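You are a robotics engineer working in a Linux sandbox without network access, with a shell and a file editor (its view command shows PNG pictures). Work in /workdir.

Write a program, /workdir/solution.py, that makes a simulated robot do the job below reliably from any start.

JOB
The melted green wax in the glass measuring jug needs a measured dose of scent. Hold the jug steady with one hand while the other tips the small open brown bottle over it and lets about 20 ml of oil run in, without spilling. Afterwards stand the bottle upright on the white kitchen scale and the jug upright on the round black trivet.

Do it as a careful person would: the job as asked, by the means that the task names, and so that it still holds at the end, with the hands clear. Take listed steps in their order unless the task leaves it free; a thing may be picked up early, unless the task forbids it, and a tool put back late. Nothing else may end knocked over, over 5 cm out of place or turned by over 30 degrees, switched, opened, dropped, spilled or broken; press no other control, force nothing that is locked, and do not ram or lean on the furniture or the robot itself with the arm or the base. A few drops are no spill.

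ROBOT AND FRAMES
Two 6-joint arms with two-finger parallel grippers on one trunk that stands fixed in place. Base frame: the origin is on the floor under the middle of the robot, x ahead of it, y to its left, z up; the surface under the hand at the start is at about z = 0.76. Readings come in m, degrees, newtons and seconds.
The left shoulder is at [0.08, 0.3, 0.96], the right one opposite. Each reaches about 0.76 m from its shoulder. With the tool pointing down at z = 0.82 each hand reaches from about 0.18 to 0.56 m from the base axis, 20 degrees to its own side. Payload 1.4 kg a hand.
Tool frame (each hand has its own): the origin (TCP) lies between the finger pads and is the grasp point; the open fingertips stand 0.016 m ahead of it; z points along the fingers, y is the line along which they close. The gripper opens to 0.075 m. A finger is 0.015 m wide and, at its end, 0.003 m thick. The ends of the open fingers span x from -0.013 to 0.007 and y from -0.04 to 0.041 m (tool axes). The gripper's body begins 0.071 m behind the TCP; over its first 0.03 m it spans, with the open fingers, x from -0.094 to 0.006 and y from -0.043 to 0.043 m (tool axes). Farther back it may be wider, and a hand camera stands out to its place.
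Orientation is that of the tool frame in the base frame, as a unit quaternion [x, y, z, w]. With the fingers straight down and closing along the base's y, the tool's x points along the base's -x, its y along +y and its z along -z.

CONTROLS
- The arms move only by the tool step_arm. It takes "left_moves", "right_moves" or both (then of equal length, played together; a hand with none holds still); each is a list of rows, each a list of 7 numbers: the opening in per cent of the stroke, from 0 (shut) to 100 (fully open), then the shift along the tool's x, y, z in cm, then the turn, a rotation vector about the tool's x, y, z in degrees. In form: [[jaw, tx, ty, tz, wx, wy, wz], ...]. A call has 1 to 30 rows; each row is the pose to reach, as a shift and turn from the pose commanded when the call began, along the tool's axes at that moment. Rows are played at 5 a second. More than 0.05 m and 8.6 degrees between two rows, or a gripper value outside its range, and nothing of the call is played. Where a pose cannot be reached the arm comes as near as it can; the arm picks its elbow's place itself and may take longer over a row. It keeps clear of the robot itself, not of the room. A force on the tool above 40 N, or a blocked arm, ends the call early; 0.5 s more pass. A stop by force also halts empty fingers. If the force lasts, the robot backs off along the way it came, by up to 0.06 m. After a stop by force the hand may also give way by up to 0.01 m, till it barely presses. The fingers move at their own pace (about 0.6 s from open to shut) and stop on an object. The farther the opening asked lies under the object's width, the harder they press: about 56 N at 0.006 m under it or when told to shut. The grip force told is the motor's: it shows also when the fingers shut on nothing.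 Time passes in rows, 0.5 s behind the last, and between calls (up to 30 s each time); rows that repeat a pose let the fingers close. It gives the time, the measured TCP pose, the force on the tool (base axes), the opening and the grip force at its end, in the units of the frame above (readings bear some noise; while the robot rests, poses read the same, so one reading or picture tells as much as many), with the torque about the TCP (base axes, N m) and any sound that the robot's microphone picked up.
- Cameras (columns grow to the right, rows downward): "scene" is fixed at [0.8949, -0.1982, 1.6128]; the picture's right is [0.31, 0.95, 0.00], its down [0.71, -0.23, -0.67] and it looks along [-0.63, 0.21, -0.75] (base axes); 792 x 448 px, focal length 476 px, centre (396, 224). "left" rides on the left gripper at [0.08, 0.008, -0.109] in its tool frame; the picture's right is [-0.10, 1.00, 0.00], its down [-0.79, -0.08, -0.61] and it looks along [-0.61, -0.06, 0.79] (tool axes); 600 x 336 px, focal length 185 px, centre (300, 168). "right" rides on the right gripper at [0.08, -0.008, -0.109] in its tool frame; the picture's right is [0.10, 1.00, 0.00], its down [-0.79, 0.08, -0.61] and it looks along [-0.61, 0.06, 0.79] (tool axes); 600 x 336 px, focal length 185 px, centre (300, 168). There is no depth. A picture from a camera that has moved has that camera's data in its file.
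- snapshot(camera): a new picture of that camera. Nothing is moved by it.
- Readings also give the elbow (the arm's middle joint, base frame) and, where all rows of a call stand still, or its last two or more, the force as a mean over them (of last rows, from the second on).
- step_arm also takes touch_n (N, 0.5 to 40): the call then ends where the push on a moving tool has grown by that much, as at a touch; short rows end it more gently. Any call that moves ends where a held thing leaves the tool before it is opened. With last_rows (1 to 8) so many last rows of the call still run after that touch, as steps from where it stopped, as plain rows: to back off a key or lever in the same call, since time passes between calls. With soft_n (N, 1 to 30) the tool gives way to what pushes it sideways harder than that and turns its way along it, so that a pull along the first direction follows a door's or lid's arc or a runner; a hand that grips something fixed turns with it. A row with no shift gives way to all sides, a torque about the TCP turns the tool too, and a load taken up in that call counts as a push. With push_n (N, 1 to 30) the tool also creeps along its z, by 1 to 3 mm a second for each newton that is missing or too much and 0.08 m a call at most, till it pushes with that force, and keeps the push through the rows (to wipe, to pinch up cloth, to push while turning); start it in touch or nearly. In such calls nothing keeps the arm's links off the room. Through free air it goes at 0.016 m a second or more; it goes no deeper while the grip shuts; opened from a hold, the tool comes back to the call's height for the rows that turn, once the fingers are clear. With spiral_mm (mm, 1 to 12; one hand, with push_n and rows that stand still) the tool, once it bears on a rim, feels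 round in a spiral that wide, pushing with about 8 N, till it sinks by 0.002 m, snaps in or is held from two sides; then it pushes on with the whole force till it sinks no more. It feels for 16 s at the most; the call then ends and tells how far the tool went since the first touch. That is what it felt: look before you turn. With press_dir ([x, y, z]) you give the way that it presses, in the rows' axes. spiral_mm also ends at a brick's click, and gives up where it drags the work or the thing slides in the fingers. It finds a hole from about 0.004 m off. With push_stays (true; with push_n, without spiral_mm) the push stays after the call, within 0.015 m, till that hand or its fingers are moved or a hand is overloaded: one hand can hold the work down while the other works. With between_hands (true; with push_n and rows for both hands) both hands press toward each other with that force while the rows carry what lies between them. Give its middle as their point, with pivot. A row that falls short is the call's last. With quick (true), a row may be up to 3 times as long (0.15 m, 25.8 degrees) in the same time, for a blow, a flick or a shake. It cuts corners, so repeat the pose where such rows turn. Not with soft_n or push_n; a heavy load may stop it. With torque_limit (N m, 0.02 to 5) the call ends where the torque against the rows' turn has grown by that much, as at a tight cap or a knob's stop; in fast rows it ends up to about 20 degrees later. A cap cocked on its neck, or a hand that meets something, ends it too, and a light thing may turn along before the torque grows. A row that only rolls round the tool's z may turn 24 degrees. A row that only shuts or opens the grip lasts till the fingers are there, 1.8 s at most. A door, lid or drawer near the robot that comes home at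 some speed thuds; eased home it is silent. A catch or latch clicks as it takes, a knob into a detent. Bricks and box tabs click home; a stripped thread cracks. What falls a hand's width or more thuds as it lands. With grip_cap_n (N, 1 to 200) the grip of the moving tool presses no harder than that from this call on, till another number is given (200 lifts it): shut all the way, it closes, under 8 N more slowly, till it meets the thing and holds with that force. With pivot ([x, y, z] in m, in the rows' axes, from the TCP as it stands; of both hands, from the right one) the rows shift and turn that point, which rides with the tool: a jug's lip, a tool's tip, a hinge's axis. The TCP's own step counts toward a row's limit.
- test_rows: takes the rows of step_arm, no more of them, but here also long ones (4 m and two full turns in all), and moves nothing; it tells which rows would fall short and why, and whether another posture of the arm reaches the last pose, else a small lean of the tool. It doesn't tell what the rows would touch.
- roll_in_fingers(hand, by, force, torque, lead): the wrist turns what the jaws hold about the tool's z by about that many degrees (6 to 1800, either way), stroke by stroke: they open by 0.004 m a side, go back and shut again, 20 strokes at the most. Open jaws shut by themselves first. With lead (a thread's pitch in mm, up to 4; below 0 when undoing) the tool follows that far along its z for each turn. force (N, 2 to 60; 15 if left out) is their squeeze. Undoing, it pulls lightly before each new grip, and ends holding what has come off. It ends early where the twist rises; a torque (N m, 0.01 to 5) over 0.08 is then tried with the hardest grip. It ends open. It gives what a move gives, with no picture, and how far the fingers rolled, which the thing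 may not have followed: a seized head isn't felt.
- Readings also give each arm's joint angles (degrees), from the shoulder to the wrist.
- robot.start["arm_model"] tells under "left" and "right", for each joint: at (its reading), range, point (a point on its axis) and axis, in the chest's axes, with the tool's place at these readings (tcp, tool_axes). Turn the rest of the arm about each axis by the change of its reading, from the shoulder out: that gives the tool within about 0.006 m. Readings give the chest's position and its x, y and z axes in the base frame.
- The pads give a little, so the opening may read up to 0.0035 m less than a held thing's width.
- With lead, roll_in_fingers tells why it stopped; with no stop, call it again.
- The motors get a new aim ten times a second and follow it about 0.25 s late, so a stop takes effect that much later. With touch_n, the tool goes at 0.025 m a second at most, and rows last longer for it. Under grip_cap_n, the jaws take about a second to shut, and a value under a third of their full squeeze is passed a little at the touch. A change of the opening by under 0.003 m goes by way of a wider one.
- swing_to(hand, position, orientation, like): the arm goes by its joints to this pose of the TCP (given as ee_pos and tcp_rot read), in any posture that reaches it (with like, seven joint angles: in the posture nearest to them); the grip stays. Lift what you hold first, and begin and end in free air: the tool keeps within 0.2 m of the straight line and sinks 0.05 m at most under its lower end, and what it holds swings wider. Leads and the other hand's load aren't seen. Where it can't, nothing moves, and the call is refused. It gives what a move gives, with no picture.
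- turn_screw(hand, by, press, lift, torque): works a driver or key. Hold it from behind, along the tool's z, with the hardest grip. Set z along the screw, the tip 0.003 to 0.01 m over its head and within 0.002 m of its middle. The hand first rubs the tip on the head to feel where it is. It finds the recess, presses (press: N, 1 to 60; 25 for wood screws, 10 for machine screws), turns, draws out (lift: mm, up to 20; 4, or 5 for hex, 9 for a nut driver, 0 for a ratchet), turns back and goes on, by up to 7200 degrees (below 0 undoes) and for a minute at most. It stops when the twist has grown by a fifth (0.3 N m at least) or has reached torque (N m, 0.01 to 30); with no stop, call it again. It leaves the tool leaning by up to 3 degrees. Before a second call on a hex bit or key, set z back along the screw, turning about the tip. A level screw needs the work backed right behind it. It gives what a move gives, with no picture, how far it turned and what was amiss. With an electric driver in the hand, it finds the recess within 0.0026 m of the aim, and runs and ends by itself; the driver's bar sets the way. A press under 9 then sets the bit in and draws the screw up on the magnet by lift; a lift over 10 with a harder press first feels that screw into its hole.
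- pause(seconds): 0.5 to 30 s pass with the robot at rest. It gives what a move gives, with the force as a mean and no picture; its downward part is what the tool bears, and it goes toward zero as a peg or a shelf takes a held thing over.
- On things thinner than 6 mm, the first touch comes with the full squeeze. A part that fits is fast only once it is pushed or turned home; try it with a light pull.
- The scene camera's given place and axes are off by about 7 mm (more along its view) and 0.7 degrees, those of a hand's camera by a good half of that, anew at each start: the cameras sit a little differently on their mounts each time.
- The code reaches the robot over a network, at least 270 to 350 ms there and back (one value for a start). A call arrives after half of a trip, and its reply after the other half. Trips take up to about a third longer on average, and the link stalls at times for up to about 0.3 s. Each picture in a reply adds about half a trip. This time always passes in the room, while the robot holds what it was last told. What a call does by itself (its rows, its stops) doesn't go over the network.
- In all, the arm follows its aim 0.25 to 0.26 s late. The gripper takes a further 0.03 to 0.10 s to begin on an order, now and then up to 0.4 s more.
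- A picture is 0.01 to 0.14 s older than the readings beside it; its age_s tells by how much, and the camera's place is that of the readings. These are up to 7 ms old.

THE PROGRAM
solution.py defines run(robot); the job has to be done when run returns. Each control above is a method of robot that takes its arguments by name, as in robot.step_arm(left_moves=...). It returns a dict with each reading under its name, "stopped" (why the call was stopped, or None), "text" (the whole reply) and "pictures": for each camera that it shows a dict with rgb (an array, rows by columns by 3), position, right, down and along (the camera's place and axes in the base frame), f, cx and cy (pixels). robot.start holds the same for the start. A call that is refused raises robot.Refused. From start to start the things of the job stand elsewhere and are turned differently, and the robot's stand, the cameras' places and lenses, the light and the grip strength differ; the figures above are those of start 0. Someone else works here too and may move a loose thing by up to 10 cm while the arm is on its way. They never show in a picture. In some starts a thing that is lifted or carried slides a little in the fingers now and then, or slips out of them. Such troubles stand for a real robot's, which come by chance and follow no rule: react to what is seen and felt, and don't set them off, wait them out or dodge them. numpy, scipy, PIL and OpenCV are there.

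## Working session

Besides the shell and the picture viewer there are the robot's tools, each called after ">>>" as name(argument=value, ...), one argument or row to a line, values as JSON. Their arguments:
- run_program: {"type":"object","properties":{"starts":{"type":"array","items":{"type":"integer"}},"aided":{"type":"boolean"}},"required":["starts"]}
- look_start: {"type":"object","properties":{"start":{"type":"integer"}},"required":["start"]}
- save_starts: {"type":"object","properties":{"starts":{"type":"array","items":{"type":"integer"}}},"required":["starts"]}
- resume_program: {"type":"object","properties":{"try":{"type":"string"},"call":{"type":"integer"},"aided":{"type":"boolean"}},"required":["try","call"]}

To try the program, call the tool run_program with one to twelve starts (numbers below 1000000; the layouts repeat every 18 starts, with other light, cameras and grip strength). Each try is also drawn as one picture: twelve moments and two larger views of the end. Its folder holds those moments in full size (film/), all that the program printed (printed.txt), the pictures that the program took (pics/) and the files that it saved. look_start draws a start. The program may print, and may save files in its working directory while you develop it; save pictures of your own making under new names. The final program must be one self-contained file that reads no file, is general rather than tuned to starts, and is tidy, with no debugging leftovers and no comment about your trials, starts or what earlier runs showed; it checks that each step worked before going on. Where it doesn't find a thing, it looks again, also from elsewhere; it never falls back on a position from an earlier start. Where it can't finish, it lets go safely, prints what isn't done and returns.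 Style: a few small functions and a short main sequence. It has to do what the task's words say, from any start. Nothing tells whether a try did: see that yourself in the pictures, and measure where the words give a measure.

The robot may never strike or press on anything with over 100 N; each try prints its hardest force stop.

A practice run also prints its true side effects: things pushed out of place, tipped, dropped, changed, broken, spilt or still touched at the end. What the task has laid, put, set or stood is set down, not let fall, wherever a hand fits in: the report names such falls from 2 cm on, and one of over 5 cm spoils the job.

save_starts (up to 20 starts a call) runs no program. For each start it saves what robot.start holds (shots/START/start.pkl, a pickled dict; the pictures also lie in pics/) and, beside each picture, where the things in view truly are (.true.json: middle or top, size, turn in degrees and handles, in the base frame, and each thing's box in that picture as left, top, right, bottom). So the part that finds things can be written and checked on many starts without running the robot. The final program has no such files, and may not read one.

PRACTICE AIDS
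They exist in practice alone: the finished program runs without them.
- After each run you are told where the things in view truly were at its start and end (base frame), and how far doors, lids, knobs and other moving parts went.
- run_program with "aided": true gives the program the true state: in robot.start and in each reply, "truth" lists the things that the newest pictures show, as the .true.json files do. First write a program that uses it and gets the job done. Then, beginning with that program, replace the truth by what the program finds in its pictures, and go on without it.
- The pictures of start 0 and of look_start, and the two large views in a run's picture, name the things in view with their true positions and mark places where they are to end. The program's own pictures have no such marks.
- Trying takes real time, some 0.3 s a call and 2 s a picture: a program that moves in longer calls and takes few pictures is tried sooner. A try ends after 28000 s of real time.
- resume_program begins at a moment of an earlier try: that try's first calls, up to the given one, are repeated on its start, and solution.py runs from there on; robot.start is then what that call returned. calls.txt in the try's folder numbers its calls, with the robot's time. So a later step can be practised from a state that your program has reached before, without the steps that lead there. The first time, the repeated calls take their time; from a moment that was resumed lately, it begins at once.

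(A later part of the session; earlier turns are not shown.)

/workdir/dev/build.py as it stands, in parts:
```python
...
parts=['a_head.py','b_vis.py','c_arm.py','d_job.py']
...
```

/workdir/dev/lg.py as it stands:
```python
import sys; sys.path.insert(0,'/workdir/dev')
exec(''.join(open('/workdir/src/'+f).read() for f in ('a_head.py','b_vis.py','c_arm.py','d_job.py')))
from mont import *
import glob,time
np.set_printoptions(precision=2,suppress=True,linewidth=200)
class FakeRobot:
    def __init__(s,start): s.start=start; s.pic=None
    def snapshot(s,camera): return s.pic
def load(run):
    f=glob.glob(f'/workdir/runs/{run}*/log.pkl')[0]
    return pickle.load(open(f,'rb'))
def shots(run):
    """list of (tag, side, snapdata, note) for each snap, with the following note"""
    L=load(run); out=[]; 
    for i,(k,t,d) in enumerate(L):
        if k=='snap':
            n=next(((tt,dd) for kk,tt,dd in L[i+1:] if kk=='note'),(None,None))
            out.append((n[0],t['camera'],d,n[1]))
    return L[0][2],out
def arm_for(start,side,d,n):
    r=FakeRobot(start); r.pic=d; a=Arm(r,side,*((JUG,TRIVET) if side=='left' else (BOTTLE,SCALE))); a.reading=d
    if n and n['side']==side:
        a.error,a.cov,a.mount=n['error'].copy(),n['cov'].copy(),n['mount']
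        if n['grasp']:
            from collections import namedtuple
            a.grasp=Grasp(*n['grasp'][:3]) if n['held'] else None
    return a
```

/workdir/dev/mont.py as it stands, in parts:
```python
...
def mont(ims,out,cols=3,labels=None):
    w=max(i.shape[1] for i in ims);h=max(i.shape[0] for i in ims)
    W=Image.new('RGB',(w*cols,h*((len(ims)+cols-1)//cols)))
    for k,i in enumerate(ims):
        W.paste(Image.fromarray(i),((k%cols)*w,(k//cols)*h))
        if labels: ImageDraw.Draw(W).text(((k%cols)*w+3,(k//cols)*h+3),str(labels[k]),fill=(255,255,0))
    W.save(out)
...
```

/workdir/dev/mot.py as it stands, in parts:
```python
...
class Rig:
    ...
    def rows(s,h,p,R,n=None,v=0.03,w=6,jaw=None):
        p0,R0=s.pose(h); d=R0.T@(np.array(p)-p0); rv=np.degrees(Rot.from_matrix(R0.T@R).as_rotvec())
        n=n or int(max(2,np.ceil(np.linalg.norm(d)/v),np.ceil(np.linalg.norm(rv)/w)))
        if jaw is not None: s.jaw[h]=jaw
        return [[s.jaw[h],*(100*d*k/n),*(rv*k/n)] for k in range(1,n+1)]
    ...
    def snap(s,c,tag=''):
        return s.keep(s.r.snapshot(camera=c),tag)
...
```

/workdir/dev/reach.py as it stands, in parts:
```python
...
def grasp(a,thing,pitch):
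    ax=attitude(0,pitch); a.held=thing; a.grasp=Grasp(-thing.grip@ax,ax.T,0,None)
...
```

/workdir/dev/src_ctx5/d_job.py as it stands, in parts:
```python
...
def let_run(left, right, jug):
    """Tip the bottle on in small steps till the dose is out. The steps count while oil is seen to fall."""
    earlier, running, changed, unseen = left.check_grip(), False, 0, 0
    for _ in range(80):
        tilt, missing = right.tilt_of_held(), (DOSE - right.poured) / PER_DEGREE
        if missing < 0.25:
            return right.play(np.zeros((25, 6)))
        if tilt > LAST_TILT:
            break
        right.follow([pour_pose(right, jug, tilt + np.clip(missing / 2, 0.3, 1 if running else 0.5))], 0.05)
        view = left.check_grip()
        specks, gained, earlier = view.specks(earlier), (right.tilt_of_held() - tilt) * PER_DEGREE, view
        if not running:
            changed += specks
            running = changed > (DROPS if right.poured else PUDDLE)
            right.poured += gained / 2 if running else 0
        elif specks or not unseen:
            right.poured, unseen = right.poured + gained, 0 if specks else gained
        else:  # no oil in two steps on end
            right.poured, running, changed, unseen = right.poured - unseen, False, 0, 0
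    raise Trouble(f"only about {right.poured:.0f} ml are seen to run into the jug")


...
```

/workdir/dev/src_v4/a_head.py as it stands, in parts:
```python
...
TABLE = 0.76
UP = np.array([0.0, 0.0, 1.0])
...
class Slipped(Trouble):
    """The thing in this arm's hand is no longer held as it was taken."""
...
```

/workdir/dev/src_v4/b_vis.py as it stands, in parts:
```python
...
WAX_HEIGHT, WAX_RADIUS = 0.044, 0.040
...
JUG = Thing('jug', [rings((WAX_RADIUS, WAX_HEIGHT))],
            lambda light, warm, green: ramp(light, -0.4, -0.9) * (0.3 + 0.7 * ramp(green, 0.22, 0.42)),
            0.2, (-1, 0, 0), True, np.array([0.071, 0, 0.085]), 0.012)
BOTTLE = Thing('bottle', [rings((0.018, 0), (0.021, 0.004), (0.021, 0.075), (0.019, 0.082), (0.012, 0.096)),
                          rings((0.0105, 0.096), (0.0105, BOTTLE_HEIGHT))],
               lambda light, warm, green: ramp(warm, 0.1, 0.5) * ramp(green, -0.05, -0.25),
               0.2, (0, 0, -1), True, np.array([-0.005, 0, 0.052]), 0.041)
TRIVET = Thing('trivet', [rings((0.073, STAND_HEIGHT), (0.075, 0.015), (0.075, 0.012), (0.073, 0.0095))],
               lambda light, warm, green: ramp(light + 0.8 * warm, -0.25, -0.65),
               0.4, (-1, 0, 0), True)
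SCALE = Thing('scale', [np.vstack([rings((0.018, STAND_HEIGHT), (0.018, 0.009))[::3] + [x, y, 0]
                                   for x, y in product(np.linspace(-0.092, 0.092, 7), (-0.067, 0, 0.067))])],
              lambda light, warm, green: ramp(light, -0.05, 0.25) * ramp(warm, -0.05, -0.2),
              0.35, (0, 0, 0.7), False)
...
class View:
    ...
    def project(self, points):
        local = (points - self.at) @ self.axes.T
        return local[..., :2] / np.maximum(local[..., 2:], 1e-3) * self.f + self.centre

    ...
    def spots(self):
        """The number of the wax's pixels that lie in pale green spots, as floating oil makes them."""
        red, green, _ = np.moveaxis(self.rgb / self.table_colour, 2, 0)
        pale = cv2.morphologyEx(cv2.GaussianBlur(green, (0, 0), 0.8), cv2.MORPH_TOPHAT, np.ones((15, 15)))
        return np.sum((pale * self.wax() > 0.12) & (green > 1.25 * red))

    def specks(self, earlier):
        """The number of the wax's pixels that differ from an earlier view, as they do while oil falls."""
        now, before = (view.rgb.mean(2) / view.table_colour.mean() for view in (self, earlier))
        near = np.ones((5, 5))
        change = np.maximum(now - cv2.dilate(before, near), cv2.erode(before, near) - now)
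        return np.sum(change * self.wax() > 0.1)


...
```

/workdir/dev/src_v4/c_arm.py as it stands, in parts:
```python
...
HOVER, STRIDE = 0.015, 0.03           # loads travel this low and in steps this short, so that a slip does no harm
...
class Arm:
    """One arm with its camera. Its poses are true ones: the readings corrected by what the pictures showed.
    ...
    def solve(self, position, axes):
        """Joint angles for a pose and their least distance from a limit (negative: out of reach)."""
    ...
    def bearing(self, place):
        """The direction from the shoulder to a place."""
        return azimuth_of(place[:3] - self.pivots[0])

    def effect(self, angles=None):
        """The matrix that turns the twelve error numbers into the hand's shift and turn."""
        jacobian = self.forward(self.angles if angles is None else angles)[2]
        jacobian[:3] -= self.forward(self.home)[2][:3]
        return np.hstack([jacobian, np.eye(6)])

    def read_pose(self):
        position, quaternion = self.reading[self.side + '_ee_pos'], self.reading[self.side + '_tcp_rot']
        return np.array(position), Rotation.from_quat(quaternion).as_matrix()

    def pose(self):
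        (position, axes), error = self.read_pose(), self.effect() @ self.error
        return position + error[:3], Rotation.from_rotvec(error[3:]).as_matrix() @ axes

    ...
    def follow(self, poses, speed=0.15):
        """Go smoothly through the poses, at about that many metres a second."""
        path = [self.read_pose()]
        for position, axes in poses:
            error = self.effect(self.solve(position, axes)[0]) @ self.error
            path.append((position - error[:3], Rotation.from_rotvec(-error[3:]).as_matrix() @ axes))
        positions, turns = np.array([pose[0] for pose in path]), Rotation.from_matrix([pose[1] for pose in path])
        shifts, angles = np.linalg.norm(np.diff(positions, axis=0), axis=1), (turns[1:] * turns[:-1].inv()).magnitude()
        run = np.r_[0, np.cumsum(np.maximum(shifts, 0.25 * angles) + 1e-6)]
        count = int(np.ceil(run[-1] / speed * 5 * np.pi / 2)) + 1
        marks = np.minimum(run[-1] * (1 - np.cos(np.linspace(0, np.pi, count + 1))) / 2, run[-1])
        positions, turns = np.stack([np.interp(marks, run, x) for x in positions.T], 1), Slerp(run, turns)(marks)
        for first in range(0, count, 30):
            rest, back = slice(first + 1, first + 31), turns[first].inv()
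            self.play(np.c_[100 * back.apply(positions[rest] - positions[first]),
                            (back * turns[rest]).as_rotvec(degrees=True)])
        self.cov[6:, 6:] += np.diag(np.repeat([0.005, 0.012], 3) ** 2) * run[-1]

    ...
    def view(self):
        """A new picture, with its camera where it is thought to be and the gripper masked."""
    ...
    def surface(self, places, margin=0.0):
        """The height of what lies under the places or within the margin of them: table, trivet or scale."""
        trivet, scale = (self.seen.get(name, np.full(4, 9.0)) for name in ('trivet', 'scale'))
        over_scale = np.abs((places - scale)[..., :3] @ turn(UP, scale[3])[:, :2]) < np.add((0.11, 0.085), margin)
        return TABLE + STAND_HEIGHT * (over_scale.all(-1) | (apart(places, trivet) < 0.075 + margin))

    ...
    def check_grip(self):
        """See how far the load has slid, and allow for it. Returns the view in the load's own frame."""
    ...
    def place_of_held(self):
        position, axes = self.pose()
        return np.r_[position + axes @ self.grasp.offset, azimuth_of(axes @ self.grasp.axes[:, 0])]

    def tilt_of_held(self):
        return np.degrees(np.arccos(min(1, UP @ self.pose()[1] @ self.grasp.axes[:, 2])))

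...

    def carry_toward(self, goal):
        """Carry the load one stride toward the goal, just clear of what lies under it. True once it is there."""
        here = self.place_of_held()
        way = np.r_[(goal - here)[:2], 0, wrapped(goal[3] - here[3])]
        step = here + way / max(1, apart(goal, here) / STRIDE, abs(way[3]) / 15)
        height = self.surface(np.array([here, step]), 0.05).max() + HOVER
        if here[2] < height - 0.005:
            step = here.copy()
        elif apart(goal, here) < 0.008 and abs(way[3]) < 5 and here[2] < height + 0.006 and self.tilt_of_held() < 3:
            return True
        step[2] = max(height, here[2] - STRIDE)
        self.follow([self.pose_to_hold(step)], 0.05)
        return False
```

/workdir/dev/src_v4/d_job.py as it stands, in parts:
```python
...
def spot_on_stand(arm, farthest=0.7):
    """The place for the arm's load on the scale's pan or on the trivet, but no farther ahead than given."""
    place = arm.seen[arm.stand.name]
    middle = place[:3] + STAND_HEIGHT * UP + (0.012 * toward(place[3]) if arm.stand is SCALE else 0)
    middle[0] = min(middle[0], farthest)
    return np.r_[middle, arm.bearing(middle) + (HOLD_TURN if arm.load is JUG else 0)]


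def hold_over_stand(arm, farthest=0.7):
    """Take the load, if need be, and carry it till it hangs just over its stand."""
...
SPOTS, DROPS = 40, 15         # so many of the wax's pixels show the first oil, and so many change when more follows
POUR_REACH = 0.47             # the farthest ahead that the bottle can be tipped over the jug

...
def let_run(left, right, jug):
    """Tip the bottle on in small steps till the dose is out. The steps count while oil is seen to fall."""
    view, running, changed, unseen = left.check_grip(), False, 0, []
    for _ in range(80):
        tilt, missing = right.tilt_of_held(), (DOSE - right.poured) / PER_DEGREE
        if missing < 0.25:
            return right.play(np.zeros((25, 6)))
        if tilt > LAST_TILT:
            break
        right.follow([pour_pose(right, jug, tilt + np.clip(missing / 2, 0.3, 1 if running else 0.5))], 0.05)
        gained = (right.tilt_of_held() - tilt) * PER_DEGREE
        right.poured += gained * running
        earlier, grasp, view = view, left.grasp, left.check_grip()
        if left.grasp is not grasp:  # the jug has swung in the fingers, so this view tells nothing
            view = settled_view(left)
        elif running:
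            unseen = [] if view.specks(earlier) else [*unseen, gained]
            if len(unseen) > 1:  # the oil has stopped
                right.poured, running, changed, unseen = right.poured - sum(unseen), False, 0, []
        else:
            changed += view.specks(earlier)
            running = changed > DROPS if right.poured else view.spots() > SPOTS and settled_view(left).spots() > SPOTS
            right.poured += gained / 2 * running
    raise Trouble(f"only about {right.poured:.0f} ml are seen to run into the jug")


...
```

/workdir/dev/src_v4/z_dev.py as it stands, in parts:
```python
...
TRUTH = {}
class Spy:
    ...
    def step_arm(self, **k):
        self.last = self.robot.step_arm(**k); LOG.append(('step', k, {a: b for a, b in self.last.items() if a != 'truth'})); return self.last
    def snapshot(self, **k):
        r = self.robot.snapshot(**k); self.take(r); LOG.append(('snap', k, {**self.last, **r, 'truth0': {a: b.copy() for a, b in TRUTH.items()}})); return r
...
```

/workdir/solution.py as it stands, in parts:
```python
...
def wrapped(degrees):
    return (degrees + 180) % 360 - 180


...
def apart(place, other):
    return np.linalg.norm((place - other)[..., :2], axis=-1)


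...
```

View /tmp/m.png

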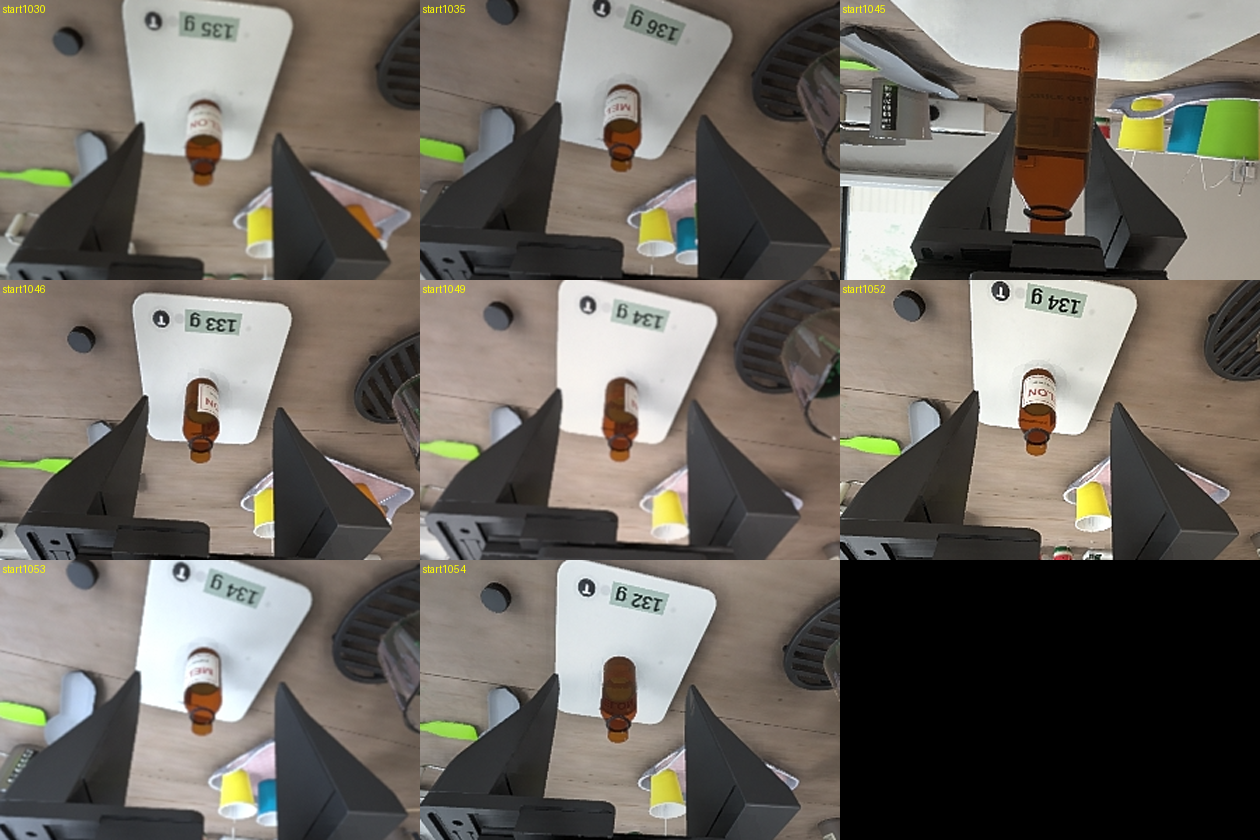

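```bash
cd /workdir && cat > dev/onset2.py <<'E'
exec(open('/workdir/dev/lg.py').read())
import os
G=eval(sys.argv[1]); ims=[];lab=[]
for run,g in G.items():
    L=pickle.load(open(f'/workdir/runs/{run}/log.pkl','rb')); start=L[0][2]; last={}; prev=None; rows=[]; crops=[]
    for i,(k,t,d) in enumerate(L):
        if k=='snap': snap=d
        if k=='step' and 'right_moves' in t: rs=d
        if k=='note':
            last[d['side']]=d
            if t in('grip/let_ru','grip/settle'):
                a=arm_for(start,'left',snap,d); v=a.view(); (p,ax),(off,inner,_)=a.pose(),a.grasp
                v.at,v.axes=((v.at-p)@ax-off)@inner,v.axes@ax@inner
                b=arm_for(start,'right',rs,last['right']); b2=arm_for(start,'right',snap,last['right'])
                rows.append((b.tilt_of_held(),b2.tilt_of_held(),snap['truth0']['bottle'][4],v.specks(prev) if prev else 0,v.spots(),snap['time_s'])); prev=v
                c=v.project(WAX_HEIGHT*UP).astype(int); crops.append(v.rgb[c[1]-40:c[1]+40,c[0]-45:c[0]+45].astype(np.uint8))
    R=np.array(rows); lag=np.mean(R[-18:,1]-R[-18:,2]); f=np.argmax(R[:,4]>40)
    fin=arm_for(start,'right',next(d for k,t,d in L if k=='step' and len(t.get('right_moves',[]))==25 and not np.any(np.array(t['right_moves'])[:,1:])),last['right'])
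    print(run,152-g,'g final %.2f'%(R[-1,1]-lag),'lag %.1f'%lag,' '.join('%.1f:%d/%d'%(r[1]-lag,r[3],r[4]) for r in R[f-3:]),'| creep %.2f'%np.mean(R[:,1]-R[:,0]))
    ims.append(cv2.resize(np.hstack(crops[f-3:f+6]),None,fx=1.6,fy=1.6,interpolation=cv2.INTER_CUBIC)); lab.append(run)
mont(ims,'/tmp/m.png',1,lab)
E
python3 dev/onset2.py "{'028_start1030':135,'028_start1035':136,'028_start1046':133,'028_start1049':134,'028_start1052':134,'028_start1053':134,'028_start1054':132}"
```

```text
028_start1030 17 g final 83.99 lag 1.4 76.9:0/0 77.8:0/0 78.4:0/0 78.4:447/527 78.4:0/523 79.7:26/448 80.7:34/452 81.8:74/417 82.4:46/455 83.7:9/446 84.0:56/483 | creep 0.03
028_start1035 16 g final 83.88 lag 1.6 76.6:0/0 77.4:0/0 77.9:0/0 79.1:257/350 79.1:18/360 80.2:10/351 81.7:597/360 82.7:13/307 83.9:1437/384 | creep 0.02
028_start1046 19 g final 84.91 lag 1.0 78.3:0/0 78.9:0/0 79.2:0/0 79.8:398/494 79.8:1/475 80.5:79/524 81.8:28/506 82.7:186/668 83.6:97/523 84.3:60/547 84.9:1776/450 | creep 0.01
028_start1049 18 g final 84.54 lag 3.8 78.2:0/0 78.3:0/0 79.0:0/0 79.2:474/509 79.2:0/519 80.7:9/401 81.7:5/394 82.3:0/388 83.5:35/404 84.1:1/410 84.1:0/413 84.5:13/537 | creep 0.00
028_start1052 18 g final 84.56 lag 1.9 77.6:0/0 78.5:0/0 78.6:0/0 79.8:503/527 79.8:13/457 80.7:0/449 82.1:313/544 83.2:131/461 83.7:1027/379 84.6:1328/493 | creep 0.01
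028_start1053 18 g final 84.65 lag 1.6 77.2:0/0 78.0:0/0 78.9:0/0 79.8:275/311 79.9:15/308 81.0:39/351 82.5:108/358 83.9:95/342 84.6:3/341 | creep 0.02
028_start1054 20 g final 85.09 lag -1.1 77.6:0/0 78.1:0/0 78.9:0/0 79.4:451/483 79.4:1/477 80.7:114/378 81.5:137/371 82.7:24/364 83.7:45/380 84.0:103/374 84.4:0/372 85.1:45/382 | creep -0.01
```

View /tmp/m.png

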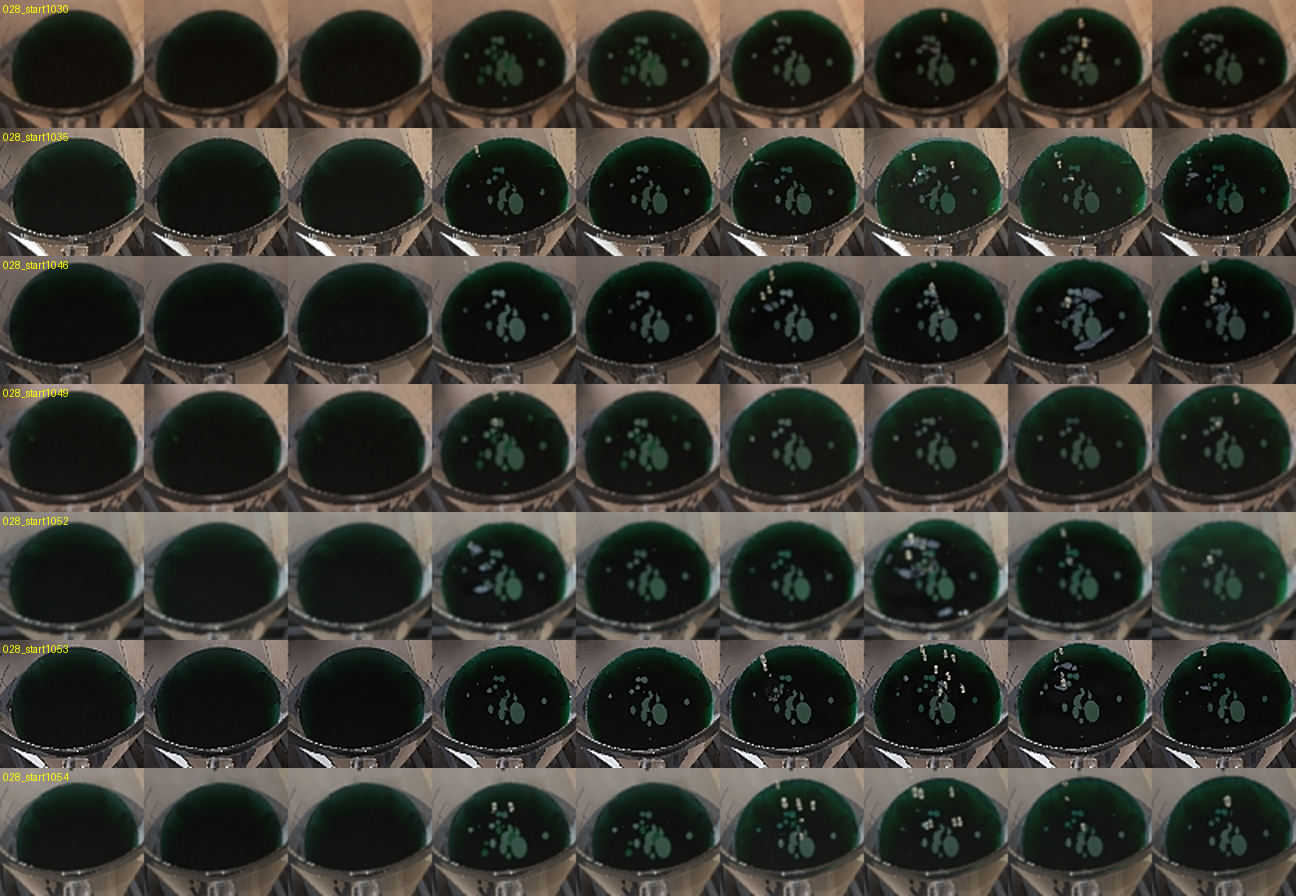

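```bash
cd /workdir
cat > dev/bias.py <<'E'
exec(open('/workdir/dev/lg.py').read())
import os
for f in sorted(glob.glob('/workdir/runs/028*')):
    L=pickle.load(open(f+'/log.pkl','rb')); start=L[0][2]; last={}; out=[]; tl=[]
    for k,t,d in L:
        if k=='snap': snap=d
        if k=='note':
            last[d['side']]=d
            if t=='grip/let_ru':
                b=arm_for(start,'right',snap,last['right']); p,ax=b.pose()
                e=b.effect(b.solve(p,ax)[0])@b.error
                back=Rotation.from_rotvec(-e[3:]).as_matrix()@ax; rp,ra=b.read_pose()
                up=b.grasp.axes[:,2]
                out.append((np.degrees(np.arccos((back@up)[2])-np.arccos((ra@up)[2])),1000*np.linalg.norm(p-e[:3]-rp))); tl.append(b.tilt_of_held())
    if out:
        s=np.diff(tl)[:-7]
        print(os.path.basename(f),'bias deg %.2f mm %.1f'%tuple(np.mean(out,0)),'mean step %.2f sd %.2f max %.2f'%(s.mean(),s.std(),s.max()),s)
E
python3 dev/bias.py
python3 - <<'E'
import glob
G=dict(zip(range(1026,1056),[137,133,136,135,137,133,135,133,132,129,133,133,133,135,135,133,134,132,133,134,136,133,133,136,135,133,132,130,130,135]))
for s,g in G.items():
    f=[x for x in glob.glob(f'/workdir/runs/02[467]_start{s}')][0]
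    C=[l.split() for l in open(f+'/calls.txt')]; C=[(int(c[0]),float(c[1]),c[3]) for c in C if c[0].isdigit()]
    dt=[(C[i][1]-C[i-1][1],C[i][2]) for i in range(1,len(C))]
    # the wait of 25 rows is followed by the tip back
    ends=[i for i in range(len(dt)-1) if dt[i][1]=='step_arm' and 5.6<dt[i][0]<6.9 and dt[i-1][1]=='snapshot' and dt[i-2][1]=='step_arm' and dt[i-4][1]=='snapshot' and dt[i-7][1]=='snapshot' and dt[i-10][1]=='snapshot' and dt[i-5][1]=='step_arm' and dt[i-8][1]=='step_arm']
    e=ends[-1]; seq=[]; i=e-3
    while dt[i][1]=='step_arm' and dt[i+1][1]=='step_arm' and dt[i+2][1]=='snapshot': seq.append('C' if dt[i][0]>2.9 else '.'); i-=3
    print(s,s%18,g,''.join(seq[::-1]))
E
```

```text
028_start1030 bias deg -0.02 mm 0.2 mean step 0.50 sd 0.22 max 0.87 [0.57 0.54 0.5  0.13 0.68 0.5  0.43 0.79 0.24 0.4  0.65 0.48 0.58 0.   0.87 0.61]
028_start1035 bias deg 0.31 mm 1.6 mean step 0.78 sd 0.26 max 1.32 [0.59 0.7  0.78 0.66 1.32 0.45 0.92]
028_start1046 bias deg -0.07 mm 0.9 mean step 0.43 sd 0.23 max 0.90 [ 0.35  0.28  0.71  0.48  0.34  0.59  0.34  0.23  0.67  0.32  0.31  0.1   0.9   0.76 -0.    0.61  0.32  0.53  0.28]
028_start1049 bias deg -0.01 mm 0.3 mean step 0.47 sd 0.21 max 0.79 [ 0.31  0.49  0.51  0.59  0.31 -0.    0.67  0.79  0.55  0.34  0.62  0.26  0.58  0.63  0.14  0.58  0.67  0.71  0.48  0.18  0.66  0.23]
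028_start1052 bias deg 0.13 mm 0.7 mean step 0.63 sd 0.20 max 0.90 [0.78 0.63 0.56 0.49 0.47 0.86 0.69 0.5  0.47 0.9  0.82 0.2  0.9 ]
028_start1053 bias deg 0.32 mm 1.5 mean step 0.80 sd 0.29 max 1.24 [0.81 1.16 0.74 0.47 1.   0.58 1.24 0.4 ]
028_start1054 bias deg 0.06 mm 0.5 mean step 0.56 sd 0.23 max 1.00 [0.33 1.   0.47 0.29 0.52 0.87 0.31 0.61 0.5  0.79 0.45]
1026 0 137 ............C......
1027 1 133 ...............C......
1028 2 136 ................C......
1029 3 135 ..............C.....
1030 4 137 ................C.......
1031 5 133 .................C......
1032 6 135 ...............C.......
1033 7 133 .................C........
1034 8 132 ...................C.....
1035 9 129 ...........C.....
1036 10 133 ...............C......
1037 11 133 .............C.....
1038 12 133 ..................C......
1039 13 135 ...........C....
1040 14 135 ...............C......
1041 15 133 ..................C......
1042 16 134 .............C......
1043 17 132 ...........C.....
1044 0 133 ................C.....
1045 1 134 ..............C......
1046 2 136 ..................C......
1047 3 133 .................C......
1048 4 133 ..................C......
1049 5 136 ....................C......
1050 6 135 ................C......
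1051 7 133 ..................C.......
1052 8 132 ...............C......
1053 9 130 ...........C.....
1054 10 130 ...............C..........
1055 11 135 ............C......
```

```bash
cd /workdir
ls runs/027_start1054/pics | grep left.png | tr '\n' ' ' ; python3 - <<'E'
exec(open('/workdir/dev/lg.py').read())
import os
from PIL import Image
P=sorted(glob.glob('/workdir/runs/027_start1054/pics/*_left.png'))
P=[p for p in P if 215<=int(os.path.basename(p)[:3])<=262]
ims=[];lab=[]
for p in P:
    im=np.array(Image.open(p).convert('RGB'))[110:210,240:360]
    ims.append(cv2.resize(im,None,fx=2.2,fy=2.2,interpolation=cv2.INTER_CUBIC)); lab.append(os.path.basename(p)[:3])
mont(ims,'/tmp/m.png',5,lab)
E
```

```text
000_left.png 078_left.png 080_left.png 082_left.png 085_left.png 088_left.png 091_left.png 093_left.png 107_left.png 109_left.png 111_left.png 117_left.png 121_left.png 125_left.png 129_left.png 133_left.png 137_left.png 141_left.png 145_left.png 149_left.png 153_left.png 157_left.png 161_left.png 165_left.png 169_left.png 189_left.png 192_left.png 195_left.png 199_left.png 202_left.png 205_left.png 208_left.png 212_left.png 215_left.png 218_left.png 221_left.png 224_left.png 228_left.png 231_left.png 234_left.png 237_left.png 241_left.png 244_left.png 247_left.png 250_left.png 253_left.png 257_left.png 260_left.png 263_left.png 266_left.png 269_left.png 272_left.png 322_left.png 339_left.png 342_left.png 
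```

View /tmp/m.png

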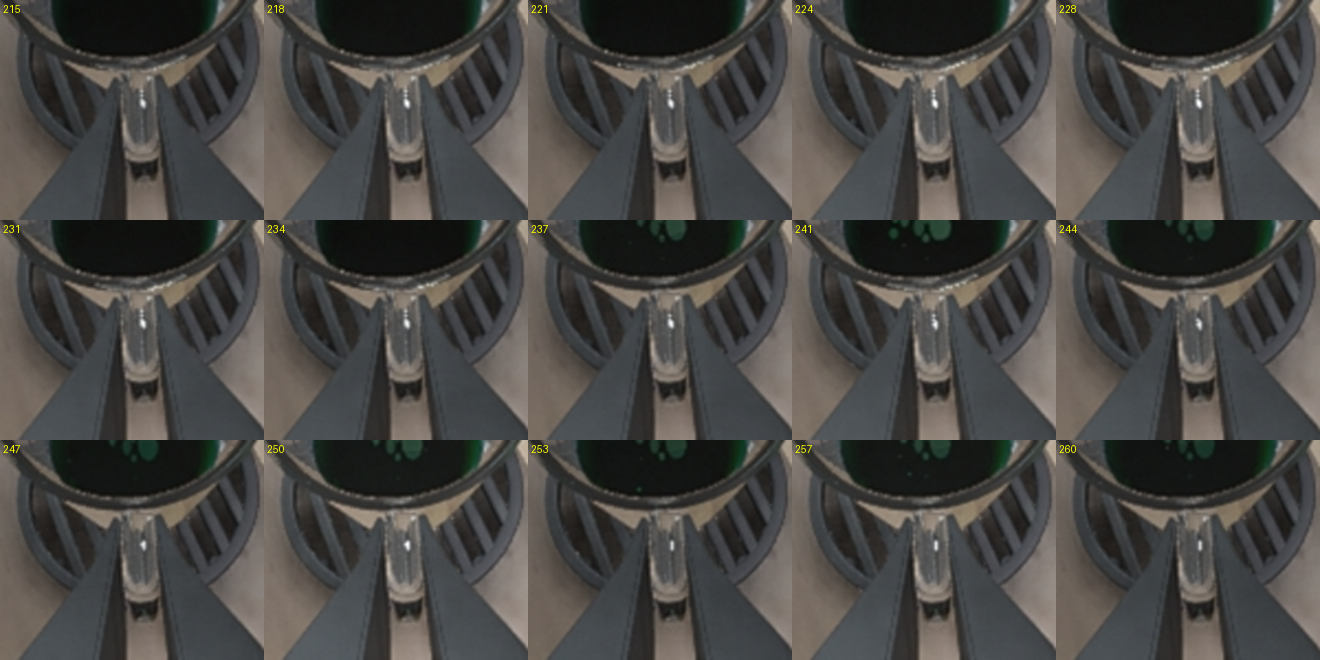

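```bash
cd /workdir && cat > dev/runspecks.py <<'E'
# specks per step after the onset, from the saved pictures of plain runs (wax mask = fixed ellipse found from colour)
exec(open('/workdir/dev/lg.py').read())
import os,json
from PIL import Image
def seq(f):
    C=[l.split() for l in open(f+'/calls.txt')]; C=[(int(c[0]),float(c[1]),c[3]) for c in C if c[0].isdigit()]
    dt=[(C[i][1]-C[i-1][1],C[i][2],C[i][0]) for i in range(1,len(C))]
    ends=[i for i in range(12,len(dt)-1) if dt[i][1]=='step_arm' and 5.6<dt[i][0]<6.9 and all(dt[i-k][1]=='snapshot' for k in(1,4,7,10)) and all(dt[i-k][1]=='step_arm' for k in (2,5,8))]
    i=ends[-1]-3; out=[]
    while dt[i][0]<=2.9: out.append(dt[i+2][2]); i-=3
    return [dt[i-1][2],dt[i+2][2]]+out[::-1]
if __name__=='__main__':
  f=glob.glob('/workdir/runs/'+sys.argv[1])[0]; ns=seq(f); P=sorted(glob.glob(f+'/pics/*_left.png')); num=[int(os.path.basename(p)[:3]) for p in P]
  print(ns,num[-16:])
  P=P[-3-len(ns):-3]; ims=[];lab=[];prev=None
  for p in P:
    im=np.array(Image.open(p).convert('RGB')); g=im.astype(np.float32).mean(2)/np.median(im[20:60,400:500])
    m=cv2.ellipse(np.zeros(g.shape,np.uint8),(300,108),(32,24),0,0,360,1,-1); n=0; mx=0
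    if prev is not None:
        near=np.ones((5,5)); ch=np.maximum(g-cv2.dilate(prev,near),cv2.erode(prev,near)-g)*m; n=(ch>.1).sum(); mx=ch.max()
    prev=g
    ims.append(cv2.resize(im[30:150,240:360],None,fx=2.2,fy=2.2,interpolation=cv2.INTER_CUBIC)); lab.append('%s %d %.2f'%(os.path.basename(p)[:3],n,mx))
  print(lab); mont(ims,'/tmp/m.png',5,lab)
E
python3 dev/runspecks.py 027_start1054
```

```text
[221, 224, 227, 230, 233, 236, 239, 242, 245, 248, 251, 254] [234, 237, 241, 244, 247, 250, 253, 257, 260, 263, 266, 269, 272, 322, 339, 342]
['237 0 0.00', '241 296 0.98', '244 211 5.17', '247 17 0.37', '250 86 4.99', '253 73 5.48', '257 44 5.64', '260 8 0.44', '263 2 0.15', '266 1266 0.94', '269 9 0.19', '272 35 5.30']
```

View /tmp/m.png

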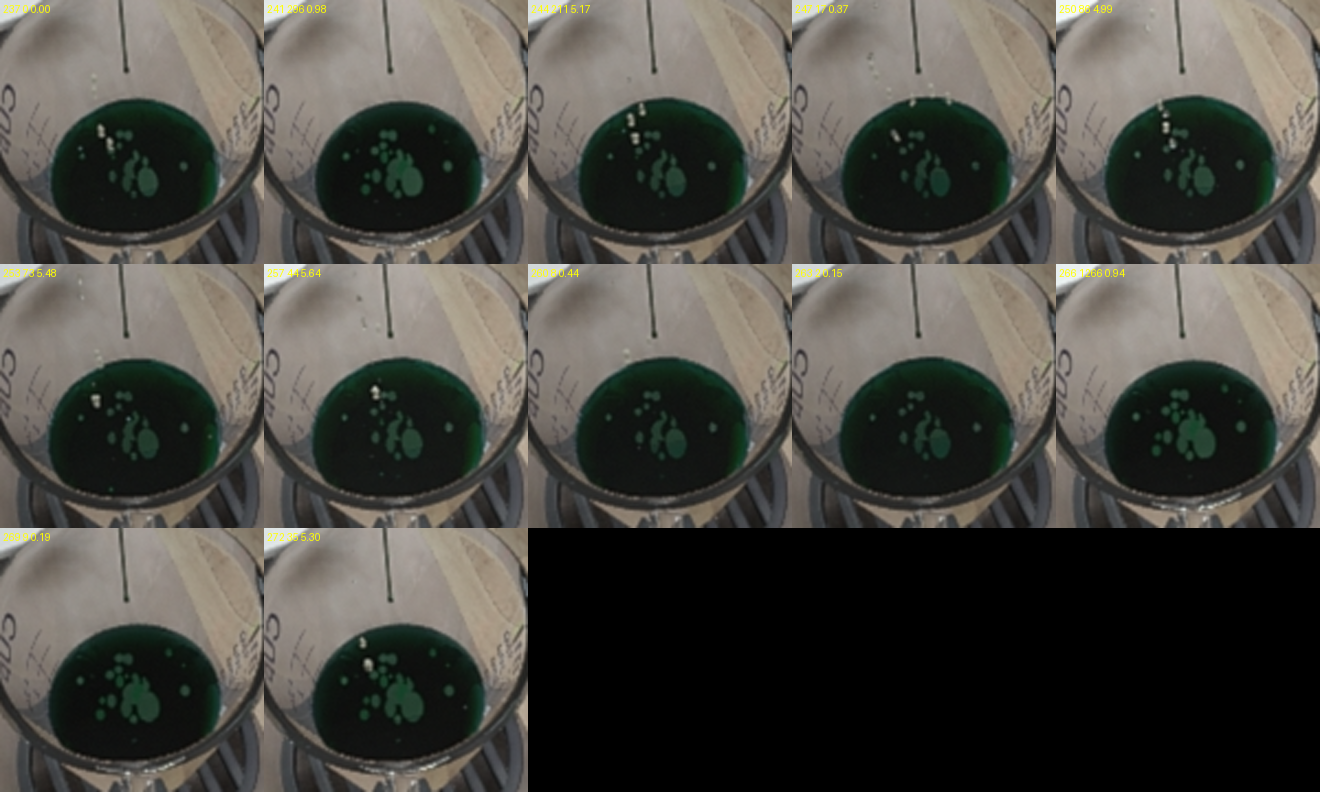

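```bash
cd /workdir && cat > dev/bias2.py <<'E'
exec(open('/workdir/dev/lg.py').read())
import os
for f in sorted(glob.glob('/workdir/runs/0[12][5-9]*')+glob.glob('/workdir/runs/02[03]*')):
    if not os.path.exists(f+'/log.pkl'): continue
    L=pickle.load(open(f+'/log.pkl','rb')); start=L[0][2]; last={}; out=[]
    for k,t,d in L:
        if k=='note': last[d['side']]=d
        if k=='step':
            side='left' if 'left_moves' in t else 'right'
            if side not in last or len(t[side+'_moves'])==1: continue
            b=arm_for(start,side,d,last[side]); p,ax=b.pose()
            e=b.effect(b.solve(p,ax)[0])@b.error; e0=b.effect()@b.error
            out.append((np.degrees(np.linalg.norm((e-e0)[3:])),1000*np.linalg.norm((e-e0)[:3]),d['time_s'],side=='left'))
    out=np.array(out); print(os.path.basename(f),'median',np.median(out[:,:2],0),'worst',out[out[:,0].argmax()],out[out[:,1].argmax()])
E
timeout 550 python3 dev/bias2.py
```

```text
025_start1008 median [0.07 0.32] worst [  0.11   0.65 391.     0.  ] [ 0.09  0.66 45.1   0.  ]
028_start1030 median [0.06 0.22] worst [  0.11   0.64 368.2    1.  ] [ 0.05  0.72 78.3   1.  ]
028_start1035 median [0.14 1.41] worst [  0.34   1.98 225.1    0.  ] [  0.15   2.64 212.7    0.  ]
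028_start1045 median [0.07 0.38] worst [  0.2    0.45 462.5    1.  ] [  0.11   0.76 358.7    1.  ]
028_start1046 median [0.08 0.84] worst [  0.18   0.97 338.     0.  ] [  0.1    1.14 187.4    0.  ]
028_start1049 median [0.04 0.24] worst [  0.07   0.34 232.3    0.  ] [  0.03   0.38 341.5    0.  ]
028_start1052 median [0.1  0.59] worst [  0.18   0.88 212.6    0.  ] [ 0.13  1.48 48.9   0.  ]
028_start1053 median [0.12 1.46] worst [  0.35   1.92 223.9    0.  ] [  0.28   2.75 218.2    0.  ]
028_start1054 median [0.1  0.52] worst [ 0.17  0.91 63.1   0.  ] [  0.1    1.22 207.1    0.  ]
```

```bash
cd /workdir && python3 - <<'E'
import re
def sub(f,a,b):
    s=open(f).read(); assert s.count(a)==1,(f,a,s.count(a)); open(f,'w').write(s.replace(a,b))
sub('src/c_arm.py','''        path = [self.read_pose()]
        for position, axes in poses:
''','''        path = []
        for position, axes in [self.pose(), *poses]:
''')
sub('src/c_arm.py','''    def carry_toward(self, goal):
        """Carry the load one stride toward the goal, just clear of what lies under it. True once it is there."""
        here = self.place_of_held()
        way = np.r_[(goal - here)[:2], 0, wrapped(goal[3] - here[3])]
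        step = here + way / max(1, apart(goal, here) / STRIDE, abs(way[3]) / 15)
        height = self.surface(np.array([here, step]), 0.05).max() + HOVER
''','''    def stride(self, here, way):
        """The next halt on the load's way. It is not astride the scale's or trivet's edge, where a slip would tip it."""
        shares = np.r_[1:0.3:-0.1, 1.1:3:0.1] / max(1, np.linalg.norm(way[:2]) / STRIDE, abs(way[3]) / 15)
        halts, radius = here + np.outer(np.minimum(shares, 1), way), self.load.parts[0][:, 0].max()
        return halts[np.argmin(self.surface(halts, radius + 0.01) > self.surface(halts, -radius / 2))]

    def carry_toward(self, goal):
        """Carry the load one stride toward the goal, just clear of what lies under it. True once it is there."""
        here = self.place_of_held()
        way = np.r_[(goal - here)[:2], 0, wrapped(goal[3] - here[3])]
        step = self.stride(here, way)
        height = self.surface(np.linspace(here, step, 5), 0.045).max() + HOVER
''')
sub('src/d_job.py','''            if len(unseen) > 1:  # the oil has stopped
                right.poured, running, changed, unseen = right.poured - sum(unseen), False, 0, []
''','''            if unseen > UNSEEN:  # the oil has stopped
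                right.poured, running, changed, unseen = right.poured - unseen, False, 0, 0
''')
sub('src/d_job.py','''            unseen = [] if view.specks(earlier) else [*unseen, gained]
''','''            unseen = 0 if view.specks(earlier) else unseen + gained
''')
sub('src/d_job.py','''left.check_grip(), False, 0, []
''','''left.check_grip(), False, 0, 0
''')
sub('src/d_job.py','''POUR_REACH = 0.47 ''','''UNSEEN = 8                    # in ml; so much does not run without a drop being seen
POUR_REACH = 0.47 ''')
E
python3 dev/build.py; grep -n "def stride" -A22 solution.py; python3 - <<'E'
exec(open('/workdir/dev/lg.py').read())
L=load('028_start1045'); start=L[0][2]
lay=pickle.load(open('/workdir/dev/layouts.pkl','rb')); print(type(lay), lay[0] if not isinstance(lay,dict) else next(iter(lay.items())))
E
```

```text
911 lines; too long: [578]
577:    def stride(self, here, way):
578-        """The next halt on the load's way. It is not astride the scale's or trivet's edge, where a slip would tip it."""
579-        shares = np.r_[1:0.3:-0.1, 1.1:3:0.1] / max(1, np.linalg.norm(way[:2]) / STRIDE, abs(way[3]) / 15)
580-        halts, radius = here + np.outer(np.minimum(shares, 1), way), self.load.parts[0][:, 0].max()
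581-        return halts[np.argmin(self.surface(halts, radius + 0.01) > self.surface(halts, -radius / 2))]
582-
583-    def carry_toward(self, goal):
584-        """Carry the load one stride toward the goal, just clear of what lies under it. True once it is there."""
585-        here = self.place_of_held()
586-        way = np.r_[(goal - here)[:2], 0, wrapped(goal[3] - here[3])]
587-        step = self.stride(here, way)
588-        height = self.surface(np.linspace(here, step, 5), 0.045).max() + HOVER
589-        if here[2] < height - 0.005:
590-            step = here.copy()
591-        elif apart(goal, here) < 0.008 and abs(way[3]) < 5 and here[2] < height + 0.006 and self.tilt_of_held() < 3:
592-            return True
593-        step[2] = max(height, here[2] - STRIDE)
594-        self.follow([self.pose_to_hold(step)], 0.05)
595-        return False
596-
597-# ---------------------------------------------------------------- finding and taking
598-
599-VIEWPOINTS = {  # x, y, heading, pitch
<class 'dict'> (0, {'jug': array([ 0.36,  0.23,  0.76, 14.  ]), 'bottle': array([0.46, 0.04, 0.76, 0.  ]), 'scale': array([ 0.43, -0.25,  0.76,  0.  ]), 'trivet': array([ 0.33, -0.01,  0.76,  0.  ])})
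```

```bash
cd /workdir && python3 - <<'E'
def sub(f,a,b):
    s=open(f).read(); assert s.count(a)==1,(f,a,s.count(a)); open(f,'w').write(s.replace(a,b))
sub('src/c_arm.py',"np.linspace(here, step, 5), 0.045)","np.linspace(here, step, 5), 0.05)")
sub('src/c_arm.py',"The next halt on the load's way. It is not astride the scale's or trivet's edge, where a slip would tip it.","The next halt on the load's way: not astride the scale's or trivet's edge, where a slip would tip it.")
E
python3 dev/build.py; python3 - <<'E'
exec(open('/workdir/dev/lg.py').read())
L=load('028_start1045'); start=L[0][2]
lay=pickle.load(open('/workdir/dev/layouts.pkl','rb'))
for n,l in lay.items():
    txt=''
    for side,load_,stand in (('right',BOTTLE,SCALE),('left',JUG,TRIVET)):
        a=Arm(FakeRobot(start),side,load_,stand); a.seen={'trivet':l['trivet'],'scale':l['scale']}
        here=l[load_.name].copy(); here[3]=a.bearing(here)+(111 if side=='left' else 0); goal=spot_on_stand(a); out=[]
        r=load_.parts[0][:,0].max()
        for _ in range(30):
            way=np.r_[(goal-here)[:2],0,wrapped(goal[3]-here[3])]
            if apart(goal,here)<.008: break
            s=a.stride(here,way); out.append('%d%s%s'%(1000*apart(s,here),'^' if a.surface(np.linspace(here,s,5),.05).max()>TABLE else '','!' if a.surface(s,r+.01)>a.surface(s,-r/2) else '')); here=s
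        txt+=' | %s '%load_.name+' '.join(out)
    if n<18: print(n,txt)
E
```

```text
911 lines; too long: []
0  | bottle 30 30 30 29 30 21^ 45^ 30^ 29^ 11^ | jug 30 30 30 24 75^ 29^ 22^
1  | bottle 15^ 54^ 30^ 30^ 24^ | jug 29 12 75^ 30^ 22^
2  | bottle 54^ 29^ 30^ 18^ | jug 29 30 29 15 72^ 30^ 23^
3  | bottle 15^ 48^ 30^ 30^ 15^ | jug 29 29 30 24 72^ 30^ 24^
4  | bottle 29 29 30^ 51^ 29^ 29^ 14^ | jug 29 29 29 26 72^ 29^ 23^
5  | bottle 30 30 30 29 30^ 12^ 45^ 30^ 30^ 14^ | jug 29 29 29 29 29 30 29 29 23 72^ 30^ 23^
6  | bottle 27^ 51^ 30^ 30^ 21^ | jug 30 30 30 30 75^ 30^ 24^
7  | bottle 57^ 29^ 29^ 16^ | jug 29 29 29 29 72^ 29^ 23^
8  | bottle 30 29 20^ 45^ 29^ 29^ 14^ | jug 29 29 30 30 78^ 30^ 24^
9  | bottle 29 29 29 29 29^ 54^ 29^ 29^ 14^ | jug 30 29 24 75^ 30^ 22^
10  | bottle 29^ 29^ 30 29 29^ 54^ 30^ 30^ 14^ | jug 29 30 29 84^ 29^ 22^
11  | bottle 24^ 51^ 30^ 29^ 20^ | jug 30 15 75^ 29^ 22^
12  | bottle 30 30 30 30 20^ 45^ 29^ 29^ 14^ | jug 30 30 29 29 30 30 29 21 72^ 29^ 23^
13  | bottle 30^ 18^ 45^ 30^ 29^ 12^ | jug 29 24 72^ 30^ 24^
14  | bottle 57^ 29^ 30^ 16^ | jug 30 30 30 14 72^ 29^ 24^
15  | bottle 15^ 48^ 30^ 30^ 15^ | jug 30 30 30 30 30 78^ 29^ 24^
16  | bottle 30 30 30 30 27^ 45^ 30^ 29^ 12^ | jug 30 30 30 81^ 30^ 23^
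17  | bottle 23^ 54^ 29^ 29^ 27^ | jug 29 29 23 72^ 29^ 23^
```

```bash
cd /workdir && python3 - <<'E'
def sub(f,a,b):
    s=open(f).read(); assert s.count(a)==1,(f,a,s.count(a)); open(f,'w').write(s.replace(a,b))
sub('src/c_arm.py',"self.surface(halts, radius + 0.01) > self.surface(halts, -radius / 2)","self.surface(halts, 1.25 * radius) > self.surface(halts, -0.5 * radius)")
sub('src/c_arm.py',"np.r_[1:0.3:-0.1, 1.1:3:0.1]","np.r_[1:0.25:-0.1, 1.1:3:0.1]")
E
cat > dev/z_loosen.py <<'E'

# ---- DEV: loosen the grip once per hand during (or just before) the stride over the edge, to see what a fall there does
_stride, _play = Arm.stride, Arm.play
CASES = {0.463: (0.0, 0.0), 0.462: (0.25, 0.25), 0.538: (0.5, 0.5), 0.5: (0.75, 0.75), 0.539: (0.0, 0.12), 0.472: (0.4, 0.62)}
def stride(arm, here, way):
    step = _stride(arm, here, way); arm.long = apart(step, here) > 0.034; return step
def play(arm, rows, **options):
    rows = np.array(rows)
    if getattr(arm, 'long', False) and not hasattr(arm, 'done') and arm.grasp and len(rows) > 1 and np.linalg.norm((arm.read_pose()[1] @ rows[-1, :3])[:2]) > 3.2:
        arm.done = True
        share = CASES[round(FIRST[0], 3)][arm.load is JUG]
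        k, n = int(round(share * len(rows))), len(rows)
        rows = np.vstack([rows] + [rows[-1:]] * max(0, k + 8 - n))
        moves = [[(arm.width + 0.0035) / 0.075 * 100 if k <= i < k + 5 else 0, *map(float, r)] for i, r in enumerate(rows)]
        print('LOOSEN', arm.load.name, 'row', k, 'of', n, 'gone %.0f of %.0f mm' % (10 * np.linalg.norm(rows[k, :3]), 10 * np.linalg.norm(rows[-1, :3])), 'z %.0f' % (1000 * (arm.place_of_held()[2] - TABLE)))
        arm.reading = arm.robot.step_arm(**{arm.side + '_moves': moves})
        arm.robot.snapshot(camera='scene'); arm.robot.snapshot(camera=arm.side)
        print('  then width %.1f' % (1000 * arm.width), arm.reading['stopped'], 'true', np.round(TRUTH[arm.load.name], 3))
        if arm.width < arm.grasp.width - 0.005: raise Slipped(arm)
        return
    _play(arm, rows, **options)
Arm.stride, Arm.play = stride, play
FIRST = []
def dose(left, right):
    if not FIRST: FIRST.append(TRUTH['bottle'][0])
    hold_over_stand(right); hold_over_stand(left, POUR_REACH)
E
python3 - <<'E'
import pickle
lay=pickle.load(open('/workdir/dev/layouts.pkl','rb')); print({n:l['bottle'][0] for n,l in lay.items() if n<6})
E
python3 dev/build.py src/z_dev.py dev/z_loosen.py
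```

```text
{0: np.float64(0.463), 1: np.float64(0.462), 2: np.float64(0.538), 3: np.float64(0.5), 4: np.float64(0.539), 5: np.float64(0.472)}
1001 lines; too long: -
```

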